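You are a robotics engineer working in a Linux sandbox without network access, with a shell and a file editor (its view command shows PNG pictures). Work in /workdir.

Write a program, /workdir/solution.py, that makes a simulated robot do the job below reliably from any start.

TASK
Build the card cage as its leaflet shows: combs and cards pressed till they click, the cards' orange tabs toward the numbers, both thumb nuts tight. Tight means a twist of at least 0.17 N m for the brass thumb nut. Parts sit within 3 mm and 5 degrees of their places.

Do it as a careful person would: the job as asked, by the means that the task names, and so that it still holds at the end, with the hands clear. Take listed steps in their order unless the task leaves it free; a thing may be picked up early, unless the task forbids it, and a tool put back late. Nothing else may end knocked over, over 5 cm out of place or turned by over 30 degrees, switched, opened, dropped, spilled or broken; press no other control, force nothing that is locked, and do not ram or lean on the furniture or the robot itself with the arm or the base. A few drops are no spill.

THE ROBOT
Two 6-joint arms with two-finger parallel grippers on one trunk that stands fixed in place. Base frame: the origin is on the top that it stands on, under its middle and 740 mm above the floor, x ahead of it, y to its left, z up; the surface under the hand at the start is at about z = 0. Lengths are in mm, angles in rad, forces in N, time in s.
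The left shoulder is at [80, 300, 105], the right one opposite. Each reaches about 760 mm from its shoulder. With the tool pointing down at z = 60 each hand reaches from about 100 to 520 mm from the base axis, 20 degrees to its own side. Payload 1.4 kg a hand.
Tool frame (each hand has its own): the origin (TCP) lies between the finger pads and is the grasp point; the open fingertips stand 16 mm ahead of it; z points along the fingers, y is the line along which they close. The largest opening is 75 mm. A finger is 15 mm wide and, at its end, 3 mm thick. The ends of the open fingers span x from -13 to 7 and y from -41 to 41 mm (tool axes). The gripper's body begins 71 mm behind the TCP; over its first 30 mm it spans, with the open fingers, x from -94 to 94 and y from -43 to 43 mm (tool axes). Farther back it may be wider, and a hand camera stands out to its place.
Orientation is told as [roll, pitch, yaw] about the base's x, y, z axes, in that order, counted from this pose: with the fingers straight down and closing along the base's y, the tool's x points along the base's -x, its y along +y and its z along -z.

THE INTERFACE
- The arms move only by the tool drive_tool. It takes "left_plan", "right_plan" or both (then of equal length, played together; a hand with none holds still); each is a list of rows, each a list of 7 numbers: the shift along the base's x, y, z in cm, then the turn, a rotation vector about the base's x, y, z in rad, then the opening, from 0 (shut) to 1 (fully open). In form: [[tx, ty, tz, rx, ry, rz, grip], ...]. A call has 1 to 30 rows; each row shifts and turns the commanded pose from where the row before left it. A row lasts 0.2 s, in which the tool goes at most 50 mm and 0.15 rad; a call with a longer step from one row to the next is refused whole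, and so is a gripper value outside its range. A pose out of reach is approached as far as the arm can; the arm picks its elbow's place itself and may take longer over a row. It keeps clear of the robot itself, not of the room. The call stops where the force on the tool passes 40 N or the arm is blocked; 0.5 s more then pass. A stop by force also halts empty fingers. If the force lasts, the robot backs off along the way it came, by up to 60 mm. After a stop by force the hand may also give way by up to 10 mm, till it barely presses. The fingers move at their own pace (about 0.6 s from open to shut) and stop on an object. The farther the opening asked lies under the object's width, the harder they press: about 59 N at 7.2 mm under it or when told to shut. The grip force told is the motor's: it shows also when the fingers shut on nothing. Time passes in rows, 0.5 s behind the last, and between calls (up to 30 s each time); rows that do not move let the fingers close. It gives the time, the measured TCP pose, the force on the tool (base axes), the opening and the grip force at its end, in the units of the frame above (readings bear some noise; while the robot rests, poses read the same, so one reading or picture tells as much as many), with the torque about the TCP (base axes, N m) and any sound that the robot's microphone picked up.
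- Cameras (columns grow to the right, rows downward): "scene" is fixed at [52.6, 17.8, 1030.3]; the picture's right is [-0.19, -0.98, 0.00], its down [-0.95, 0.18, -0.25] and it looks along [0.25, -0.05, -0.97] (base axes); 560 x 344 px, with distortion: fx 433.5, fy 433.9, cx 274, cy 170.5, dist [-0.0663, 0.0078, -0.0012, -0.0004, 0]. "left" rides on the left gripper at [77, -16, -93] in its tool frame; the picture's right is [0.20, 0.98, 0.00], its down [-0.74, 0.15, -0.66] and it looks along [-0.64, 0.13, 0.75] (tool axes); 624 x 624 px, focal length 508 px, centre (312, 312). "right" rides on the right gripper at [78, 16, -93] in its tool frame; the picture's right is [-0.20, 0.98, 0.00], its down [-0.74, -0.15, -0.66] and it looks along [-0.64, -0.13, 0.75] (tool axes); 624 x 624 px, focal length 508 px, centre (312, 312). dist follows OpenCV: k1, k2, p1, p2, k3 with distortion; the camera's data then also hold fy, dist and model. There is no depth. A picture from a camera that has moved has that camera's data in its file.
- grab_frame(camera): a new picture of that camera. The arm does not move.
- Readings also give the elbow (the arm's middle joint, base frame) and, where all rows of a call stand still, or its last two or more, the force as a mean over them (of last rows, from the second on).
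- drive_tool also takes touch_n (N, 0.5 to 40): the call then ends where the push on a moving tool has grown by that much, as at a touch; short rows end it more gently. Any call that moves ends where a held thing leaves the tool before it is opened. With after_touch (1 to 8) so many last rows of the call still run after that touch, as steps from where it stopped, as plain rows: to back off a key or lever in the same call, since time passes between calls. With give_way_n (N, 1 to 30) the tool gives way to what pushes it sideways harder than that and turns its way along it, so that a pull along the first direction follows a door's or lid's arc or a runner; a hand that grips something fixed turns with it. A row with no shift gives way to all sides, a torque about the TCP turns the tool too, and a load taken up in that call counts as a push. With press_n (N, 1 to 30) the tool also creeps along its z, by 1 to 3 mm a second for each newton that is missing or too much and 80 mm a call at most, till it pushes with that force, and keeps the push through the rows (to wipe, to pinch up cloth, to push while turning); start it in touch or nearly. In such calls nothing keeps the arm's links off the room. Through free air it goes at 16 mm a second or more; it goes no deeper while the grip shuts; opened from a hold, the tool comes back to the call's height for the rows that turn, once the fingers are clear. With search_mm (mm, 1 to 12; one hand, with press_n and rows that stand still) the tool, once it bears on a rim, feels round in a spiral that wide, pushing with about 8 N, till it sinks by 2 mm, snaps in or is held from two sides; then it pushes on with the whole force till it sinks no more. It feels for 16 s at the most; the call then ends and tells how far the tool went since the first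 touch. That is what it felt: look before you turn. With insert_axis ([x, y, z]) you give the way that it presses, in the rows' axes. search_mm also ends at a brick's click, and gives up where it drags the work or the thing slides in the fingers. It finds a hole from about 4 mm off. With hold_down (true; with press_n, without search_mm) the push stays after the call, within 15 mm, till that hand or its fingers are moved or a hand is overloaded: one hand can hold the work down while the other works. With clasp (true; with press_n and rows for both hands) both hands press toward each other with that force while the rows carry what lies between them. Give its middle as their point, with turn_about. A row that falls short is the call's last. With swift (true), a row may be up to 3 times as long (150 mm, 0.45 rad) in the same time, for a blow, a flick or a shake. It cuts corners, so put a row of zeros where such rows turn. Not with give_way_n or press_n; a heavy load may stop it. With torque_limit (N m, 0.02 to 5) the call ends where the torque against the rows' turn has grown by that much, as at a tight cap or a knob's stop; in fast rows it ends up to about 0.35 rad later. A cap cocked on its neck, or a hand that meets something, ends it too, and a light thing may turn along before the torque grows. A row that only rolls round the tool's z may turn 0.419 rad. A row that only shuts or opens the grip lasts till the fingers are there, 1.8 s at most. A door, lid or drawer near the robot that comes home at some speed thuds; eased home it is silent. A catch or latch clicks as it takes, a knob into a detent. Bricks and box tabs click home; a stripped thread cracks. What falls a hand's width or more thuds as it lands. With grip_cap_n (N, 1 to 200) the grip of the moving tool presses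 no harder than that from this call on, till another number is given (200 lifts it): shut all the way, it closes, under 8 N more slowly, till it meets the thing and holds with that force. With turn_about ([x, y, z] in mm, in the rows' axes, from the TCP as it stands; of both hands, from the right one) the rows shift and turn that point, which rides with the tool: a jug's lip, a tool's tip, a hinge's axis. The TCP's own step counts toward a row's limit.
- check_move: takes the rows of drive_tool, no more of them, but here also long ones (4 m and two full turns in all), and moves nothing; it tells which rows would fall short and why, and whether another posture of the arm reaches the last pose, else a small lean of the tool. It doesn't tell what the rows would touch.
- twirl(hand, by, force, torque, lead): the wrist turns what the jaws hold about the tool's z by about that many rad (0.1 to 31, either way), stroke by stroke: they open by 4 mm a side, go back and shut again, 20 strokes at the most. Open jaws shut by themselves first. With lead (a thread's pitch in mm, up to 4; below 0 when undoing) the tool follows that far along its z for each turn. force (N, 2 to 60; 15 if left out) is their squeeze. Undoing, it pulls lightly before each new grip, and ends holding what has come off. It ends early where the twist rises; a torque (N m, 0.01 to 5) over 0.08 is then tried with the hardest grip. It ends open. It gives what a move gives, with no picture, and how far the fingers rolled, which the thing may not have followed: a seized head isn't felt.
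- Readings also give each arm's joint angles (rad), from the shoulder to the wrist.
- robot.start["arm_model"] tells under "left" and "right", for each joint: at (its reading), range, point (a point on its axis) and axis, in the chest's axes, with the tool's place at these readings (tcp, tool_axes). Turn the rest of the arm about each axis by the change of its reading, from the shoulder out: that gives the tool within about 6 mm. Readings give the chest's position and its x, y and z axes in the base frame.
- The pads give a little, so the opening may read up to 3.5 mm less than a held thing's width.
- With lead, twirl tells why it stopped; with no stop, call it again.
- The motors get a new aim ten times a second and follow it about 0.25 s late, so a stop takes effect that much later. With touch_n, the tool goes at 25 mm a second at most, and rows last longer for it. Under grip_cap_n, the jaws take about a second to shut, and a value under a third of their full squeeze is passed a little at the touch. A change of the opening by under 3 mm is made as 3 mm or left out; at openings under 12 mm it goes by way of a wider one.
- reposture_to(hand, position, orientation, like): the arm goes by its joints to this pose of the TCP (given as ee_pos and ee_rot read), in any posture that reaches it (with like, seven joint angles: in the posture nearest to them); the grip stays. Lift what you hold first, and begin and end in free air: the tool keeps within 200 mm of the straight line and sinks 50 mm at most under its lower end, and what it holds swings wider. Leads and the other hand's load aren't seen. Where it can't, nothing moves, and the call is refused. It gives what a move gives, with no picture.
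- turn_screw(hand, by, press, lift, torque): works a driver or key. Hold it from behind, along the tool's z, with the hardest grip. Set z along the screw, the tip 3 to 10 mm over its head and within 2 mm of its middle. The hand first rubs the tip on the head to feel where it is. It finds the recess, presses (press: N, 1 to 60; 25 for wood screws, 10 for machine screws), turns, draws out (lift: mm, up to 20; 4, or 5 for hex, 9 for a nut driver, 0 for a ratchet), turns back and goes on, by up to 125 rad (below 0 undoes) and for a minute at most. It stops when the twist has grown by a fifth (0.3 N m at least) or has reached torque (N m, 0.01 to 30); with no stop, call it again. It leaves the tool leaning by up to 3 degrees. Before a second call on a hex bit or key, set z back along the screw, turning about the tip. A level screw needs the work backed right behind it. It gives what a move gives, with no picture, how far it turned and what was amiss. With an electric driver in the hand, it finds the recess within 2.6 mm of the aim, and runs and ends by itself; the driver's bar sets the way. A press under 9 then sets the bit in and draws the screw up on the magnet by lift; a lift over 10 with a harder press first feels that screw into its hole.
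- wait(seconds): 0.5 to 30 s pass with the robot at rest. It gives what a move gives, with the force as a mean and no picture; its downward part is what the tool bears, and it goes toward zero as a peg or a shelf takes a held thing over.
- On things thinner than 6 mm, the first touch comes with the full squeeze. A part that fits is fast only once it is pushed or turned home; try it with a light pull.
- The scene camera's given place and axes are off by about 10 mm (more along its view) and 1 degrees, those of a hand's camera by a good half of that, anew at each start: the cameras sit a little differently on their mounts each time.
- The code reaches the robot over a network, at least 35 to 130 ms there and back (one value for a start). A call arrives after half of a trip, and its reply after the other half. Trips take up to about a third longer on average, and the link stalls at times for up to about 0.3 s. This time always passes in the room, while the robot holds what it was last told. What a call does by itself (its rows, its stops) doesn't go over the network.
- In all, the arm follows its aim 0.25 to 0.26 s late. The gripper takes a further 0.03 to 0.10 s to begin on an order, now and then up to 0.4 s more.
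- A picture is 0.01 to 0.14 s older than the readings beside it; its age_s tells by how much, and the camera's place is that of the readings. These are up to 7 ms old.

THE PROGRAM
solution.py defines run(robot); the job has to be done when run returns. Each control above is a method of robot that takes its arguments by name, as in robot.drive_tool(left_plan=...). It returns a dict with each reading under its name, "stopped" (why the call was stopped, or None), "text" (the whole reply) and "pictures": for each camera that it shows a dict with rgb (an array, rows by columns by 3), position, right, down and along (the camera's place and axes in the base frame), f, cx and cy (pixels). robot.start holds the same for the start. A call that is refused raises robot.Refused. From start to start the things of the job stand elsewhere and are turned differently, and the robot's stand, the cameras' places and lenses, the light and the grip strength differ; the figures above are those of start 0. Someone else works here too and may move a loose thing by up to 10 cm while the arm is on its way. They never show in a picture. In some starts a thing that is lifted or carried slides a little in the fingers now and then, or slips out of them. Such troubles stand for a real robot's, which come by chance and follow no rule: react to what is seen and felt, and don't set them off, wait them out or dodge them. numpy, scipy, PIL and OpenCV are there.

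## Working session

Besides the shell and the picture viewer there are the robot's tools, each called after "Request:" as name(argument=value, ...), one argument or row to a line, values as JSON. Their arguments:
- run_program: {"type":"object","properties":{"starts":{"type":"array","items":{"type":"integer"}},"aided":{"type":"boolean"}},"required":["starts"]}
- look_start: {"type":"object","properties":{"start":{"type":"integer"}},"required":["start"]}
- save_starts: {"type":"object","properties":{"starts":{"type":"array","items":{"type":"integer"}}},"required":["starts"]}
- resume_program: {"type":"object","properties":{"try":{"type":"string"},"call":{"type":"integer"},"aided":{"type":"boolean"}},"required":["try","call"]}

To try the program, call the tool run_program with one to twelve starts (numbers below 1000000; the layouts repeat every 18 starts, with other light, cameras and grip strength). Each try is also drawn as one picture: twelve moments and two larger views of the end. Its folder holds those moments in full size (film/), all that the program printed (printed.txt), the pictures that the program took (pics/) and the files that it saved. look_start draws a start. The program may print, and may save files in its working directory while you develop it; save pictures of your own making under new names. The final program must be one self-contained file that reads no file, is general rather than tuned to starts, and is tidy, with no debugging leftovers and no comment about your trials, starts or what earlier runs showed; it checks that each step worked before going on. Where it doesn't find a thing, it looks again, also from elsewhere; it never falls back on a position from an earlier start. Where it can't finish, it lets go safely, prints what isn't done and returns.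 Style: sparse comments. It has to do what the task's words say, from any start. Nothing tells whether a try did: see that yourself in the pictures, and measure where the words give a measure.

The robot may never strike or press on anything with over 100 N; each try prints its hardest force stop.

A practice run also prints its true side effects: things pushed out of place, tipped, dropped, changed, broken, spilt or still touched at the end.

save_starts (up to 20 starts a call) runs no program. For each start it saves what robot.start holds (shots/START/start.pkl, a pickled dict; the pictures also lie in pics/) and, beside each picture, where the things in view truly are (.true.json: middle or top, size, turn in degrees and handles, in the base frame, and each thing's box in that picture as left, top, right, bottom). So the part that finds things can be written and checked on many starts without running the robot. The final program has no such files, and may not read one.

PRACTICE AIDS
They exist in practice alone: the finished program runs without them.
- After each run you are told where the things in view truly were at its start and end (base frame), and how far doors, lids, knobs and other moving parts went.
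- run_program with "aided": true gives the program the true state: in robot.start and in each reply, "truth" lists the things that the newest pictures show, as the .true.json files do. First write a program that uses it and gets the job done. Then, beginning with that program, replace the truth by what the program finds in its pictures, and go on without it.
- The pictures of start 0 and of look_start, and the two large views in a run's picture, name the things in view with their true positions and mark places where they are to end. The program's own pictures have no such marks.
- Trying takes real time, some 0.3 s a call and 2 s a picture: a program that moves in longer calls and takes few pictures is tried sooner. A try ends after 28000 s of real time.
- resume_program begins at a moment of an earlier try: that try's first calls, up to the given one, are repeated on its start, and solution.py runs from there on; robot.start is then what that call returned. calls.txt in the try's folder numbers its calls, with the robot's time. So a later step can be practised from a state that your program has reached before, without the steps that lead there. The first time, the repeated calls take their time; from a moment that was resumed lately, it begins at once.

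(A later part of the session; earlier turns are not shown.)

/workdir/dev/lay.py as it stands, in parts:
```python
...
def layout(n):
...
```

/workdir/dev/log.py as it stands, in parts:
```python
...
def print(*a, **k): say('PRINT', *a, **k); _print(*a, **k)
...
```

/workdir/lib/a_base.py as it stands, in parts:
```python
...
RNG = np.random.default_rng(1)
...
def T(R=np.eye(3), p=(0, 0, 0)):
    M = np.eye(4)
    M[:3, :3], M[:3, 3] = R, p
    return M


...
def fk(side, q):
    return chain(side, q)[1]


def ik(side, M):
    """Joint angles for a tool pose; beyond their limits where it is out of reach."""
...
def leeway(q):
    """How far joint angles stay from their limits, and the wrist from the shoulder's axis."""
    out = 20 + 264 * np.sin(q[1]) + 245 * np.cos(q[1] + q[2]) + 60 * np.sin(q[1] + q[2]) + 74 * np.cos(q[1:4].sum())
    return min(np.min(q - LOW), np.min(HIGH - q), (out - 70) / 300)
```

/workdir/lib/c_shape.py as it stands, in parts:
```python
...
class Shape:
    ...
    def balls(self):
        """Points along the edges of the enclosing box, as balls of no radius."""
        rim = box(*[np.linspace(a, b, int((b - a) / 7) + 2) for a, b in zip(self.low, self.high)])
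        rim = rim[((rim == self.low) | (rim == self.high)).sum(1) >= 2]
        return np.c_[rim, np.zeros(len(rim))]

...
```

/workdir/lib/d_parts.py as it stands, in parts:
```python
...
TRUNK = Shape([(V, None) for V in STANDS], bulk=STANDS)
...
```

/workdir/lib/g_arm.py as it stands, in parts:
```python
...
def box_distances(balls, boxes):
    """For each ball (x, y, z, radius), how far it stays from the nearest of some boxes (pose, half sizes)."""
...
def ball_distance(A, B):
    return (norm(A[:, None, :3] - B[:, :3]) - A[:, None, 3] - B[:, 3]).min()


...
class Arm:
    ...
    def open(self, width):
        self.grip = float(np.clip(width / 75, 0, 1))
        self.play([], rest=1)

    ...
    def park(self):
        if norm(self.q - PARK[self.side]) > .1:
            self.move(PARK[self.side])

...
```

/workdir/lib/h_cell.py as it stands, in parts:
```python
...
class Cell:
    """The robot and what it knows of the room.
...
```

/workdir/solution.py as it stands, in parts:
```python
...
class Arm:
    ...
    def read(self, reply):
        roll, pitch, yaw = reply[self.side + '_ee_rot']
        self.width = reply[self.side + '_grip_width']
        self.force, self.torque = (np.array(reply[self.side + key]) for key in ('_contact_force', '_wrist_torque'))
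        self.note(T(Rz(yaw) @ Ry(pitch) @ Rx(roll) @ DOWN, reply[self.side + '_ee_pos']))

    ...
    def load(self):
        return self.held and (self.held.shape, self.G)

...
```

```bash
cd /workdir && cat > dev/x5.py <<'EOF'
import pickle
def run(robot):
    c = Cell(robot); out = []
    for a in c.arms: a.park()
    def rows(a, qs):
        P = [a.reading] + [fk(a.side, q) for q in qs]
        return [[*(d[:3] / 10), *d[3:], a.grip] for d in map(gap, P[1:], P)]
    def sample(side, low, high):
        while True:
            M = T(Rotation.random(None, RNG).as_matrix(), RNG.uniform(low, high)); q = ik(side, M)
            if leeway(q) > .1 and M[2, 2] < .2: return q
    def dist(A, qa, B, qb): return ball_distance(np.vstack(A.balls(qa, 75)[1:]), np.vstack(B.balls(qb, 75)[1:]))
    while len(out) < 260:
        A = c.arms[RNG.integers(2)]; B = A.other
        qa, qb = (sample(x.side, (200, -200, 50), (450, 200, 250)) for x in (A, B))
        if dist(A, qa, B, qb) > -5 or dist(A, qa, B, B.q) < 120: continue
        way = np.linspace(B.q, qb, 200); d = np.array([dist(A, qa, B, q) for q in way[::4]]); k0, k1 = 4 * np.argmax(d < 95), 4 * np.argmax(d < -5)
        if not 0 < k0 < k1: continue
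        QB = [B.q] * 6 + list(np.linspace(B.q, way[k0], 5)[1:]) + list(np.linspace(way[k0], way[k1], 21)[1:]); QA = list(np.linspace(A.q, qa, 7)[1:]) + [qa] * 24
        try: r = robot.check_move(**{A.side + '_plan': np.array(rows(A, QA)).tolist(), B.side + '_plan': np.array(rows(B, QB)).tolist()})
        except robot.Refused as e: print(e); continue
        if len(out) < 2: print(r['text'][:700])
        out.append(('pair', A.side, qa, QB, r['text']))
    own = [(M, h) for M, h in TRUNK.bulk]
    while len(out) < 520:
        A = c.arms[RNG.integers(2)]
        qa = sample(A.side, (-20, -420, 10), (200, 420, 120))
        def room(q):
            u, f, h = A.balls(q, 75); return min(box_distances(np.vstack([f, h]), own).min(), ball_distance(h, u))
        if room(qa) > -5 or A.balls(qa, 75)[2][:, 2].min() < 0: continue
        way = np.linspace(A.q, qa, 200); d = np.array([room(q) for q in way[::4]]); k0, k1 = 4 * np.argmax(d < 60), 4 * np.argmax(d < -5)
        if not 0 < k0 < k1: continue
        Q = list(np.linspace(A.q, way[k0], 11)[1:]) + list(np.linspace(way[k0], way[k1], 21)[1:])
        try: r = robot.check_move(**{A.side + '_plan': np.array(rows(A, Q)).tolist()})
        except robot.Refused as e: print(e); continue
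        out.append(('own', A.side, qa, Q, r['text']))
    pickle.dump(out, open('guard.pkl', 'wb'))
EOF
./mk dev/x5.py
```

```text
(no output)
```

Request:
run_program(
  starts=[0],
  aided=true,
)

```text
start 0: the simulator could not run this start; take another
```

```bash
cd /workdir; ls -t runs | head -3; ls runs/027* 2>/dev/null; head -c 1500 runs/027*/printed.txt 2>/dev/null; tail -3 runs/027*/calls.txt 2>/dev/null | cut -c1-200
```

```text
027_start0
026_start1
026_start0
pics
printed.txt
solution.py
left hand would fall short: row 25, 26, 27, 28, 29, 30 (row 25: the arm would meet the other arm; short by 7.0 mm and 0.017 rad; another posture of the arm reaches the last pose)
right hand would fall short: row 20, 21, 22, 23, 24, 25, 26, 27, 28, 29, 30 (row 20: the arm would meet the other arm; short by 7.0 mm and 0.035 rad; another posture of the arm reaches the last pose)
```

```bash
cd /workdir
cat > dev/dog.py <<'EOF'


import os as _os, threading as _threading
_dog = _threading.Timer(LIMIT, _os._exit, [3]); _dog.daemon = True; _dog.start()
EOF
cat > mk <<'EOF'
#!/bin/bash
# ./mk [dev files]; LIMIT=seconds for the watchdog of dev builds
cd /workdir
if [ $# -gt 0 ]; then (cat lib/*.py "$@"; sed "s/LIMIT/${LIMIT:-2700}/" dev/dog.py) > solution.py; else cat lib/*.py > solution.py; fi
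python3 -m py_compile solution.py
EOF
cat > dev/x5.py <<'EOF'
import pickle, time
def run(robot):
    c = Cell(robot); out = []; t0 = time.time()
    for a in c.arms: a.park()
    def rows(a, qs):
        P = [a.reading] + [fk(a.side, q) for q in qs]
        return np.array([[*(d[:3] / 10), *d[3:], a.grip] for d in map(gap, P[1:], P)]).tolist()
    for job in pickle.load(open('/workdir/tmp/probe.pkl', 'rb')):
        if time.time() - t0 > 330: break
        try: r = robot.check_move(**{a.side + '_plan': rows(a, job[a.side]) for a in c.arms if a.side in job})
        except robot.Refused as e: continue
        out.append((job, r['text']))
        if len(out) % 20 == 0: pickle.dump(out, open('guard.pkl', 'wb'))
    pickle.dump(out, open('guard.pkl', 'wb')); print(len(out), time.time() - t0)
EOF
cat > dev/t15.py <<'EOF'
exec(open('/workdir/dev/lay.py').read())
c,_=layout(0); out=[]
def sample(side, low, high):
    for _ in range(9999):
        M = T(Rotation.random(None, RNG).as_matrix(), RNG.uniform(low, high)); q = ik(side, M)
        if leeway(q) > .1 and M[2, 2] < .2: return q
def dist(A, qa, B, qb): return ball_distance(np.vstack(A.balls(qa, 75)[1:]), np.vstack(B.balls(qb, 75)[1:]))
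t0=time.time()
while len(out) < 300 and time.time()-t0<120:
    A = c.arms[RNG.integers(2)]; B = A.other
    qa, qb = (sample(x.side, (200, -200, 50), (450, 200, 250)) for x in (A, B))
    if dist(A, qa, B, qb) > -5 or dist(A, qa, B, B.q) < 120: continue
    way = np.linspace(B.q, qb, 200); d = np.array([dist(A, qa, B, q) for q in way[::4]]); k0, k1 = 4 * np.argmax(d < 95), 4 * np.argmax(d < -5)
    if not 0 < k0 < k1: continue
    out.append({B.side:[B.q] * 6 + list(np.linspace(B.q, way[k0], 5)[1:]) + list(np.linspace(way[k0], way[k1], 21)[1:]), A.side:list(np.linspace(A.q, qa, 7)[1:]) + [qa] * 24})
n=len(out); t0=time.time()
while len(out) < n+200 and time.time()-t0<120:
    A = c.arms[RNG.integers(2)]
    qa = sample(A.side, (-20, -420, 10), (200, 420, 120))
    def room(q):
        u, f, h = A.balls(q, 75); return min(box_distances(np.vstack([f, h]), TRUNK.bulk).min(), ball_distance(h, u))
    if room(qa) > -5 or A.balls(qa, 75)[2][:, 2].min() < 0: continue
    way = np.linspace(A.q, qa, 200); d = np.array([room(q) for q in way[::4]]); k0, k1 = 4 * np.argmax(d < 45), 4 * np.argmax(d < -5)
    if not 0 < k0 < k1: continue
    out.append({A.side:list(np.linspace(A.q, way[k0], 11)[1:]) + list(np.linspace(way[k0], way[k1], 21)[1:])})
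print(n,len(out),room(A.q)); RNG.shuffle(out); pickle.dump(out,open('/workdir/tmp/probe.pkl','wb'))
EOF
timeout 300 python3 dev/t15.py; LIMIT=480 ./mk dev/x5.py; tail -3 solution.py
```

```text
300 500 51.91546620043766

import os as _os, threading as _threading
_dog = _threading.Timer(480, _os._exit, [3]); _dog.daemon = True; _dog.start()
```

```bash
cd /workdir; ls; wc -l lib/*.py; cat mk; cat dev/dog.py; cat dev/x5.py
```

```text
__pycache__
dev
lib
mk
old
pics
runs
shots
solution.py
start0
tmp
  140 lib/a_base.py
   38 lib/b_colours.py
   68 lib/c_shape.py
  129 lib/d_parts.py
  166 lib/e_vision.py
   94 lib/f_find.py
  256 lib/g_arm.py
  158 lib/h_cell.py
   81 lib/i_kinds.py
  128 lib/j_survey.py
  182 lib/k_plan.py
  199 lib/l_handle.py
  211 lib/m_job.py
 1850 total
#!/bin/bash
# ./mk [dev files]; LIMIT=seconds for the watchdog of dev builds
cd /workdir
if [ $# -gt 0 ]; then (cat lib/*.py "$@"; sed "s/LIMIT/${LIMIT:-2700}/" dev/dog.py) > solution.py; else cat lib/*.py > solution.py; fi
python3 -m py_compile solution.py


import os as _os, threading as _threading
_dog = _threading.Timer(LIMIT, _os._exit, [3]); _dog.daemon = True; _dog.start()
import pickle, time
def run(robot):
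    c = Cell(robot); out = []; t0 = time.time()
    for a in c.arms: a.park()
    def rows(a, qs):
        P = [a.reading] + [fk(a.side, q) for q in qs]
        return np.array([[*(d[:3] / 10), *d[3:], a.grip] for d in map(gap, P[1:], P)]).tolist()
    for job in pickle.load(open('/workdir/tmp/probe.pkl', 'rb')):
        if time.time() - t0 > 330: break
        try: r = robot.check_move(**{a.side + '_plan': rows(a, job[a.side]) for a in c.arms if a.side in job})
        except robot.Refused as e: continue
        out.append((job, r['text']))
        if len(out) % 20 == 0: pickle.dump(out, open('guard.pkl', 'wb'))
    pickle.dump(out, open('guard.pkl', 'wb')); print(len(out), time.time() - t0)
```

```bash
cd /workdir; cat lib/a_base.py lib/b_colours.py lib/c_shape.py lib/d_parts.py
```

```text
"""Builds the card cage: two combs, seven cards, two pillars, the bar and two thumb nuts."""
import collections
import contextlib
import dataclasses
import functools
import itertools
import operator

import cv2
import numpy as np
from scipy.spatial import ConvexHull
from scipy.spatial.transform import Rotation

PI = np.pi
UP = np.array([0., 0., 1.])
RNG = np.random.default_rng(1)
first = operator.itemgetter(0)


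class Trouble(Exception):
    """A step did not work out."""


class NoWay(Trouble):
    """No free way leads to a posture."""


# ---------------------------------------------------------------- geometry

def Rx(a):
    c, s = np.cos(a), np.sin(a)
    return np.array([[1, 0, 0], [0, c, -s], [0, s, c]])


def Ry(a):
    c, s = np.cos(a), np.sin(a)
    return np.array([[c, 0, s], [0, 1, 0], [-s, 0, c]])


def Rz(a):
    c, s = np.cos(a), np.sin(a)
    return np.array([[c, -s, 0], [s, c, 0], [0, 0, 1]])


def T(R=np.eye(3), p=(0, 0, 0)):
    M = np.eye(4)
    M[:3, :3], M[:3, 3] = R, p
    return M


def inv(M):
    return T(M[:3, :3].T, -M[:3, :3].T @ M[:3, 3])


def at(M, X):
    return np.asarray(X, float) @ M[:3, :3].T + M[:3, 3]


def moved(M, d):
    return T(M[:3, :3], M[:3, 3] + d)


def rotv(w):
    return Rotation.from_rotvec(w).as_matrix()


def nudge(M, d):
    """M shifted by d[:3] and turned about its own origin by d[3:]."""
    return T(rotv(d[3:]) @ M[:3, :3], M[:3, 3] + d[:3])


def gap(A, B):
    """The nudge that takes B to A."""
    return np.r_[A[:3, 3] - B[:3, 3], Rotation.from_matrix(A[:3, :3] @ B[:3, :3].T).as_rotvec()]


def norm(v):
    return np.linalg.norm(v, axis=-1)


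def unit(v):
    return v / (norm(v)[..., None] + 1e-12)


def ramp(x, a, b):
    return np.clip((x - a) / (b - a), 0, 1)


def spread(mm, rad):
    return np.diag(np.r_[np.ones(3) * mm, np.ones(3) * rad] ** 2)


# ---------------------------------------------------------------- kinematics

SIGN = {'left': 1, 'right': -1}
DOWN = np.diag([-1., 1, -1])
FLANGE, TCP = Ry(PI / 2), np.array([166.3, 0, -44])
LOW = np.array([-2.5, -1.535, -1.1, -1.535, -1.42, -2.059])
HIGH = np.array([2.5, 2.059, 1.483, 1.535, 1.42, 2.059])


def chain(side, q):
    """The places of shoulder, elbow, forearm root and both wrist joints, and the tool's pose."""
    R = Rz(q[0])
    shoulder = np.array([60, 300 * SIGN[side], 105.]) + 20 * R[:, 0]
    R = R @ Ry(q[1])
    elbow = shoulder + 264 * R[:, 2]
    R = R @ Ry(q[2])
    root = elbow + R @ [40, 0, 60]
    wrist = root + 205 * R[:, 0]
    R = R @ Ry(q[3])
    swivel = wrist + 74 * R[:, 0]
    R = R @ Rz(q[4]) @ Rx(q[5])
    return np.array([shoulder, elbow, root, wrist, swivel]), T(R @ FLANGE, swivel + R @ TCP)


def fk(side, q):
    return chain(side, q)[1]


def ik(side, M):
    """Joint angles for a tool pose; beyond their limits where it is out of reach."""
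    R = M[:3, :3] @ FLANGE.T
    w = M[:3, 3] - R @ TCP - [60, 300 * SIGN[side], 105.]
    q1 = np.arctan2(w[1], w[0])
    Q = Rz(-q1) @ R
    pitch = np.arctan2(-Q[2, 0], Q[0, 0])
    r, z = np.hypot(w[0], w[1]) - 20 - 74 * np.cos(pitch), w[2] + 74 * np.sin(pitch)
    upper, fore, d = 264., np.hypot(245, 60), np.clip(np.hypot(r, z), 20, 516)
    q2 = np.arctan2(r, z) - np.arccos((upper ** 2 + d ** 2 - fore ** 2) / (2 * upper * d))
    q3 = PI / 2 + np.arctan2(60, 245) - np.arccos((upper ** 2 + fore ** 2 - d ** 2) / (2 * upper * fore))
    return np.array([q1, q2, q3, pitch - q2 - q3, np.arcsin(np.clip(Q[1, 0], -1, 1)), np.arctan2(-Q[1, 2], Q[1, 1])])


def leeway(q):
    """How far joint angles stay from their limits, and the wrist from the shoulder's axis."""
    out = 20 + 264 * np.sin(q[1]) + 245 * np.cos(q[1] + q[2]) + 60 * np.sin(q[1] + q[2]) + 74 * np.cos(q[1:4].sum())
    return min(np.min(q - LOW), np.min(HIGH - q), (out - 70) / 300)


# ---------------------------------------------------------------- colours

# Per colour, with the table top as grey of brightness 1: hue and its tolerance in degrees,
# then the ramps (from, to) of saturation and of brightness that rise into it and fall out of it.
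PALETTE = {
    'other': (0, 999, (-2, -1, 8, 9), (-2, -1, 8, 9)),
    'green': (143, 28, (.07, .18, 8, 9), (.03, .08, 8, 9)),
    'black': (0, 999, (-2, -1, .2, .35), (-2, -1, .45, .65)),
    'grey': (0, 999, (-2, -1, .1, .18), (.25, .42, 8, 9)),
    'cream': (45, 32, (.025, .05, .18, .28), (.2, .35, 8, 9)),
    'paper': (40, 35, (.025, .045, .16, .26), (.5, .8, 8, 9)),
    'white': (50, 45, (.012, .03, .12, .2), (.25, .42, 8, 9)),
    'brass': (44, 16, (.13, .28, 8, 9), (.08, .16, 8, 9)),
    'orange': (23, 13, (.3, .5, 8, 9), (.15, .3, 8, 9)),
    'red': (3, 14, (.25, .45, 8, 9), (.05, .12, 8, 9)),
    'yellow': (46, 13, (.2, .38, 8, 9), (.1, .2, 8, 9)),
    'blue': (225, 22, (.1, .25, 8, 9), (.06, .14, 8, 9)),
}
CODE = {name: k for k, name in enumerate(PALETTE)}
HIDDEN, NOTHING = -2, -1


def tone(rgb):
    """Hue, saturation and brightness."""
    r, g, b = rgb[..., 0], rgb[..., 1], rgb[..., 2]
    value = (r + g + b) / 3
    x, y = r - (g + b) / 2, (g - b) * .866
    return np.degrees(np.arctan2(y, x)), np.hypot(x, y) / (value + .05) * 2 / 3, value


def likeness(code, tones):
    hue, tolerance, *ramps = list(PALETTE.values())[code]
    like = ramp(np.abs((tones[0] - hue + 180) % 360 - 180), tolerance * 1.2, tolerance * .7)
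    for x, (a, b, c, d) in zip(tones[1:], ramps):
        like = like * ramp(x, a, b) * ramp(x, d, c)
    return like


# ---------------------------------------------------------------- shapes

def box(x, y, z):
    return np.array(list(itertools.product(x, y, z)), float)


def rod(x, y, r, z, n=24):
    turns = (np.arange(n) + .5) * 2 * PI / n
    return np.array([[x + r * np.cos(a), y + r * np.sin(a), h] for a in turns for h in z])


def hole(x, y, z, r, colour, n=10):
    """Outline points of a dark hole in a face that looks up (z above 0) or down."""
    turns = np.arange(n) * 2 * PI / n
    return [[x + r * c, y + r * s, z, -s, c, 0, 0, 0, 1 if z > 0 else -1, -c, -s, 0, CODE[colour], CODE['other']]
            for c, s in zip(np.cos(turns), np.sin(turns))]


class Shape:
    """Convex solids (corners, colour), points along their edges, and boxes that enclose them."""

    def __init__(self, solids, marks=(), step=3., bulk=None):
        self.solids = solids
        self.corners = np.vstack([V for V, _ in solids])
        self.low, self.high = self.corners.min(0), self.corners.max(0)
        self.middle = (self.low + self.high) / 2
        self.bulk = [(T(p=(V.min(0) + V.max(0)) / 2), np.ptp(V, axis=0) / 2) for V in bulk or [self.corners]]
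        self.parts, rows = [], list(marks)
        for V, colour in solids:
            hull, code = ConvexHull(V), CODE.get(colour, HIDDEN)
            self.parts.append((np.unique(hull.equations.round(5), axis=0), code, V.mean(0), norm(V - V.mean(0)).max()))
            for i, k in np.ndindex(hull.neighbors.shape if colour not in (None, 'grey') else (0, 0)):
                n1, n2 = hull.equations[[i, hull.neighbors[i, k]], :3]
                if hull.neighbors[i, k] > i and n1 @ n2 < .9995:
                    a, b = V[np.delete(hull.simplices[i], k)]
                    n = max(1, int(norm(b - a) / step))
                    rows += [[*(a + (b - a) * (m + .5) / n), *unit(b - a), *n1, *n2, code, NOTHING] for m in range(n)]
        rows = np.array(rows).reshape(-1, 14)
        self.P, self.tangent, self.n1, self.n2 = (rows[:, k:k + 3] for k in (0, 3, 6, 9))
        self.inside, self.outside = rows[:, 12].astype(int), rows[:, 13].astype(int)

    def joined(self, other, M):
        """This shape with another one fixed to it at M."""
        shape = Shape(self.solids + [(at(M, V), colour) for V, colour in other.solids], step=4)
        shape.bulk = self.bulk + [(M @ N, half) for N, half in other.bulk]
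        return shape

    def balls(self):
        """Points along the edges of the enclosing box, as balls of no radius."""
        rim = box(*[np.linspace(a, b, int((b - a) / 7) + 2) for a, b in zip(self.low, self.high)])
        rim = rim[((rim == self.low) | (rim == self.high)).sum(1) >= 2]
        return np.c_[rim, np.zeros(len(rim))]

    def cast(self, eye, D):
        """Distance along each ray to the first solid, and that solid's colour."""
        far, colour = np.full(len(D), np.inf), np.full(len(D), NOTHING)
        for E, code, centre, radius in self.parts:
            near = np.nonzero((centre - eye) @ (centre - eye) - (D @ (centre - eye)) ** 2 < radius ** 2)[0]
            if len(near):
                rate = D[near] @ E[:, :3].T
                t = -(E[:, :3] @ eye + E[:, 3]) / np.where(np.abs(rate) < 1e-9, 1e-9, rate)
                enter, leave = np.where(rate < 0, t, 0).max(1), np.where(rate >= 0, t, np.inf).min(1)
                hit = (enter < leave) & (enter < far[near])
                far[near[hit]], colour[near[hit]] = enter[hit], code
        return far, colour


# The cage's frame lies on its board, with slot 1 toward +y and the numbers toward -x.
# A part's frame lies at the middle of its underside and is turned as in the finished cage.
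BOARD, PITCH, PIN_X, PIN_Y, STUD_Y, STUD_TOP = 11.6, 28., 41., 101., 124., 86.
CARDS = ['red', 'black', 'green', 'green', 'blue', 'yellow', 'white']


def cage_shape():
    sockets = [box((-33.2, 25.3), (k * PITCH - 4.4, k * PITCH + 4.4), (0, 12)) for k in range(-3, 4)]
    pins = [rod(x, y, 1.6, (0, 11), 4) for x in (PIN_X, -PIN_X) for y in (PIN_Y, -PIN_Y)]
    studs = [rod(0, y, r, z, 8) for y in (STUD_Y, -STUD_Y) for r, z in ((2.2, (0, STUD_TOP)), (6, (-6, 0)))]
    board, spacer = (box((-51.8, 51.8), (-111.9, 111.9), z) for z in ((-1.06, 0), (-6, -1.06)))
    plate = box((-62, 62), (-138, 138), (-BOARD, -6))
    solids = [(board, 'green'), (plate, 'grey')] + [(V, 'black') for V in [spacer] + sockets]
    return Shape(solids + [(V, None) for V in pins + studs], step=4,
                 bulk=[plate, np.vstack([board, spacer]), np.vstack(sockets)] + pins + studs)


def comb_shape():
    solids = [box((-6, 6), (-106.1, 106.1), (0, 8.1))]
    slits = [-97.3] + [k * PITCH for k in range(-3, 4)] + [97.3]
    for a, b in zip(slits, slits[1:]):
        solids.append(np.vstack([box((-6, 6), (a + 1.2, b - 1.2), (8, 31.1)), box((-6, 6), (a + 3.8, b - 3.8), [35.2])]))
    holes = [mark for y in (PIN_Y, -PIN_Y) for z in (0, 8.1) for mark in hole(0, y, z, 1.9, 'cream')]
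    return Shape([(V, 'cream') for V in solids], holes, 2.5)


def card_solids(colour):
    return [(box((-43.7, 43.7), (-.8, .8), (7.3, 63)), colour), (box((-30, 22), (-.8, .8), (0, 7.3)), 'other'),
            (box((-43.8, -34.2), (-2, 2), (55, 63.1)), 'orange'), (box((-30, 30), (-3.5, -.8), (14, 44)), None)]


def holder_solids():
    return [(box((-37.7, 37.7), (-8.7, 8.7), (-5, 7)), 'black'), (box((-37.7, -28), (-8.7, 8.7), (7, 20)), 'black'),
            (box((28, 37.7), (-8.7, 8.7), (7, 20)), 'black')]


def bar_shape():
    V = np.vstack([box((-10, 10), (-132, 132), (0, 8.2)), box((-8, 8), (-134.1, 134.1), (0, 8.2))])
    return Shape([(V, 'red')], hole(0, STUD_Y, 8.2, 2.7, 'red') + hole(0, -STUD_Y, 8.2, 2.7, 'red'))


def finger_solids():
    """The finger on the tool's +y side, its pad at y = 0."""
    levels = [box(x, y, [z]) for x, y, z in (((-6, 7.1), (-.3, 2.7), 16), ((-28.9, 7.1), (0, 7.5), -10.5),
                                             ((-51, 7.1), (2.3, 17.7), -35), ((-82, 7.1), (3, 30), -60))]
    return [(np.vstack(pair), None) for pair in zip(levels, levels[1:])]


def finger_outline(width):
    """The edges of both fingers that the hand's camera sees against the background."""
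    corners = np.array([[-50.95, 2.31, -35], [-6.05, -.29, 14.98], [7.11, -.29, 16], [7.11, 2.74, 16],
                        [7.05, 7.5, -10.54], [7.1, 17.66, -35]]) + [0, width / 2, 0]
    outward = np.array([[0, -1, 0], [0, -1, 0], [0, 0, 1], [0, 1, 0], [0, 1, 0]])
    marks = [[*(a + (b - a) * (k + 1) / (n + 1)) * flip, *unit(b - a) * flip, .64, 0, -.75, *out * flip, CODE['black'], 0]
             for flip in ([1, 1, 1], [1, -1, 1])
             for a, b, out, n in zip(corners, corners[1:], outward, (40, 5, 2, 12, 24)) for k in range(n)]
    return Shape([(box((-1, 1), (-1, 1), (-1, 1)), None)], marks)


CAGE, COMB, BAR = cage_shape(), comb_shape(), bar_shape()
CARD = {colour: Shape(card_solids(colour), step=2) for colour in CARDS}
HOLDER = Shape(holder_solids())
PILLAR = Shape([(rod(0, 0, 7.45, (0, 68.3)), 'brass')], hole(0, 0, 68.3, 2.5, 'brass'), 2)
PEG = Shape([(rod(0, 0, 12.9, (-4, 0)), 'black'), (rod(0, 0, 2, (0, 13), 4), None)],
            bulk=[box((-12, 12), (-12, 12), (-4, 0)), box((-2, 2), (-2, 2), (0, 13))])
NUT = Shape([(rod(0, 0, 12.4, (0, 13), 36), 'brass')], hole(0, 0, 13, 2.45, 'brass'), 2)
LEAFLET = Shape([(np.array([[x, y, z] for y in (-210, 210) for x, z in ((-96, 0), (96, 0), (0, 265))]), 'paper')], step=8)
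LEAFLET.bulk = [(T(Ry(s * .348), [-s * 29, 0, 126]), np.array([20, 210, 141.])) for s in (1, -1)]
LEAFLET_FOOT = Shape([(box((-6, 6), (-210, 210), (0, 1)), 'paper')])
BOARD_TOP = Shape([(box((-52, 52), (-112, 112), (-1, 0)), 'green')])
BOUNDS = [box((-900, 600), (-900, -367), (-20, 1500)), box((320, 600), (-900, 1200), (-20, 1500)),
          box((-160, 600), (485, 1200), (-20, 275))]
BENCH = Shape([(V, None) for V in BOUNDS], bulk=BOUNDS)
TRAY = Shape([(box((-45, 45), (-45, 45), (0, 22)), 'red')], step=4)
REST = Shape([(box((-16, 16), (-5, 5), (0, 9)), 'black')], step=2)
FINGER = Shape(finger_solids())
PALM = Shape([(box((-100, 8), (-50, 50), (-100, -60)), None), (box((-84, -4), (-40, 40), (-200, -100)), None)])
CAMERA = Shape([(box((50, 115), (-40, 40), (-135, -70)), None), (box((-4, 60), (-14, 14), (-135, -100)), None)])
LINK = Shape([(box((-45, 45), (-45, 45), (-45, 305)), None)])
STANDS = [box((15, 105), (y - 45, y + 45), (0, 70)) for y in (300, -300)]
STANDS += [box((20, 100), (y - 102, y + 102), (0, 4)) for y in (300, -300)]
STANDS += [box((-90, 42), (-48, 48), (0, 40)), box((-70, 15), (-28, 28), (0, 900))]
TRUNK = Shape([(V, None) for V in STANDS], bulk=STANDS)
MIRROR = np.diag([1., -1, 1, 1])


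def hand_covers(tool, width):
    apart = T(p=[0, width / 2, 0])
    return [(FINGER, tool @ apart), (FINGER, tool @ MIRROR @ apart), (PALM, tool)]


def link_cover(a, b):
    along = unit(b - a)
    across = unit(np.cross(along, UP + [1e-6, 0, 0]))
    return LINK, T(np.array([across, np.cross(along, across), along]).T, a)


def finger_balls():
    balls = []
    for z in (14.5, 11, 7, 3, -2, -8, -15, -23, -33, -45, -59):
        r = np.interp(-z, (-16, 10.5, 35, 60), (1.5, 3.8, 8.9, 15))
        back = np.interp(-z, (-16, 35, 71), (-6, -51, -94))
        balls += [[x, r, z, r] for x in np.linspace(7.1 - r, back + r, int((7 - back) / (1.6 * r + 1.5)) + 1)]
    return np.array(balls)


FINGER_BALLS = finger_balls()
HAND_BALLS = np.array([[x, y, -82, 15] for x in (-80, -56, -32, -8) for y in (-32, -11, 11, 32)]
                      + [[-44, 0, z, 34] for z in (-110, -135, -160)] + [[-78, 0, -108, 20]]
                      + [[x, 0, -122 + x / 4, 13] for x in (-5, 15, 35, 55)]
                      + [[84, y, -101, 29] for y in (14, -14)], float)


def hand_balls(width):
    finger = FINGER_BALLS + [0, width / 2, 0, 0]
    return np.vstack([finger, finger * [1, -1, 1, 1], HAND_BALLS])


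class Thing:
    """Something in the room. What has to be looked for has a kind."""

    def __init__(self, name, shape, M=None, kind=None):
        self.name, self.shape, self.M, self.kind = name, shape, M, kind
        self.home, self.fresh, self.hemmed, self.clicked, self.done = None, False, None, False, False

    @property
    def centre(self):
        return at(self.M, self.shape.middle)
```

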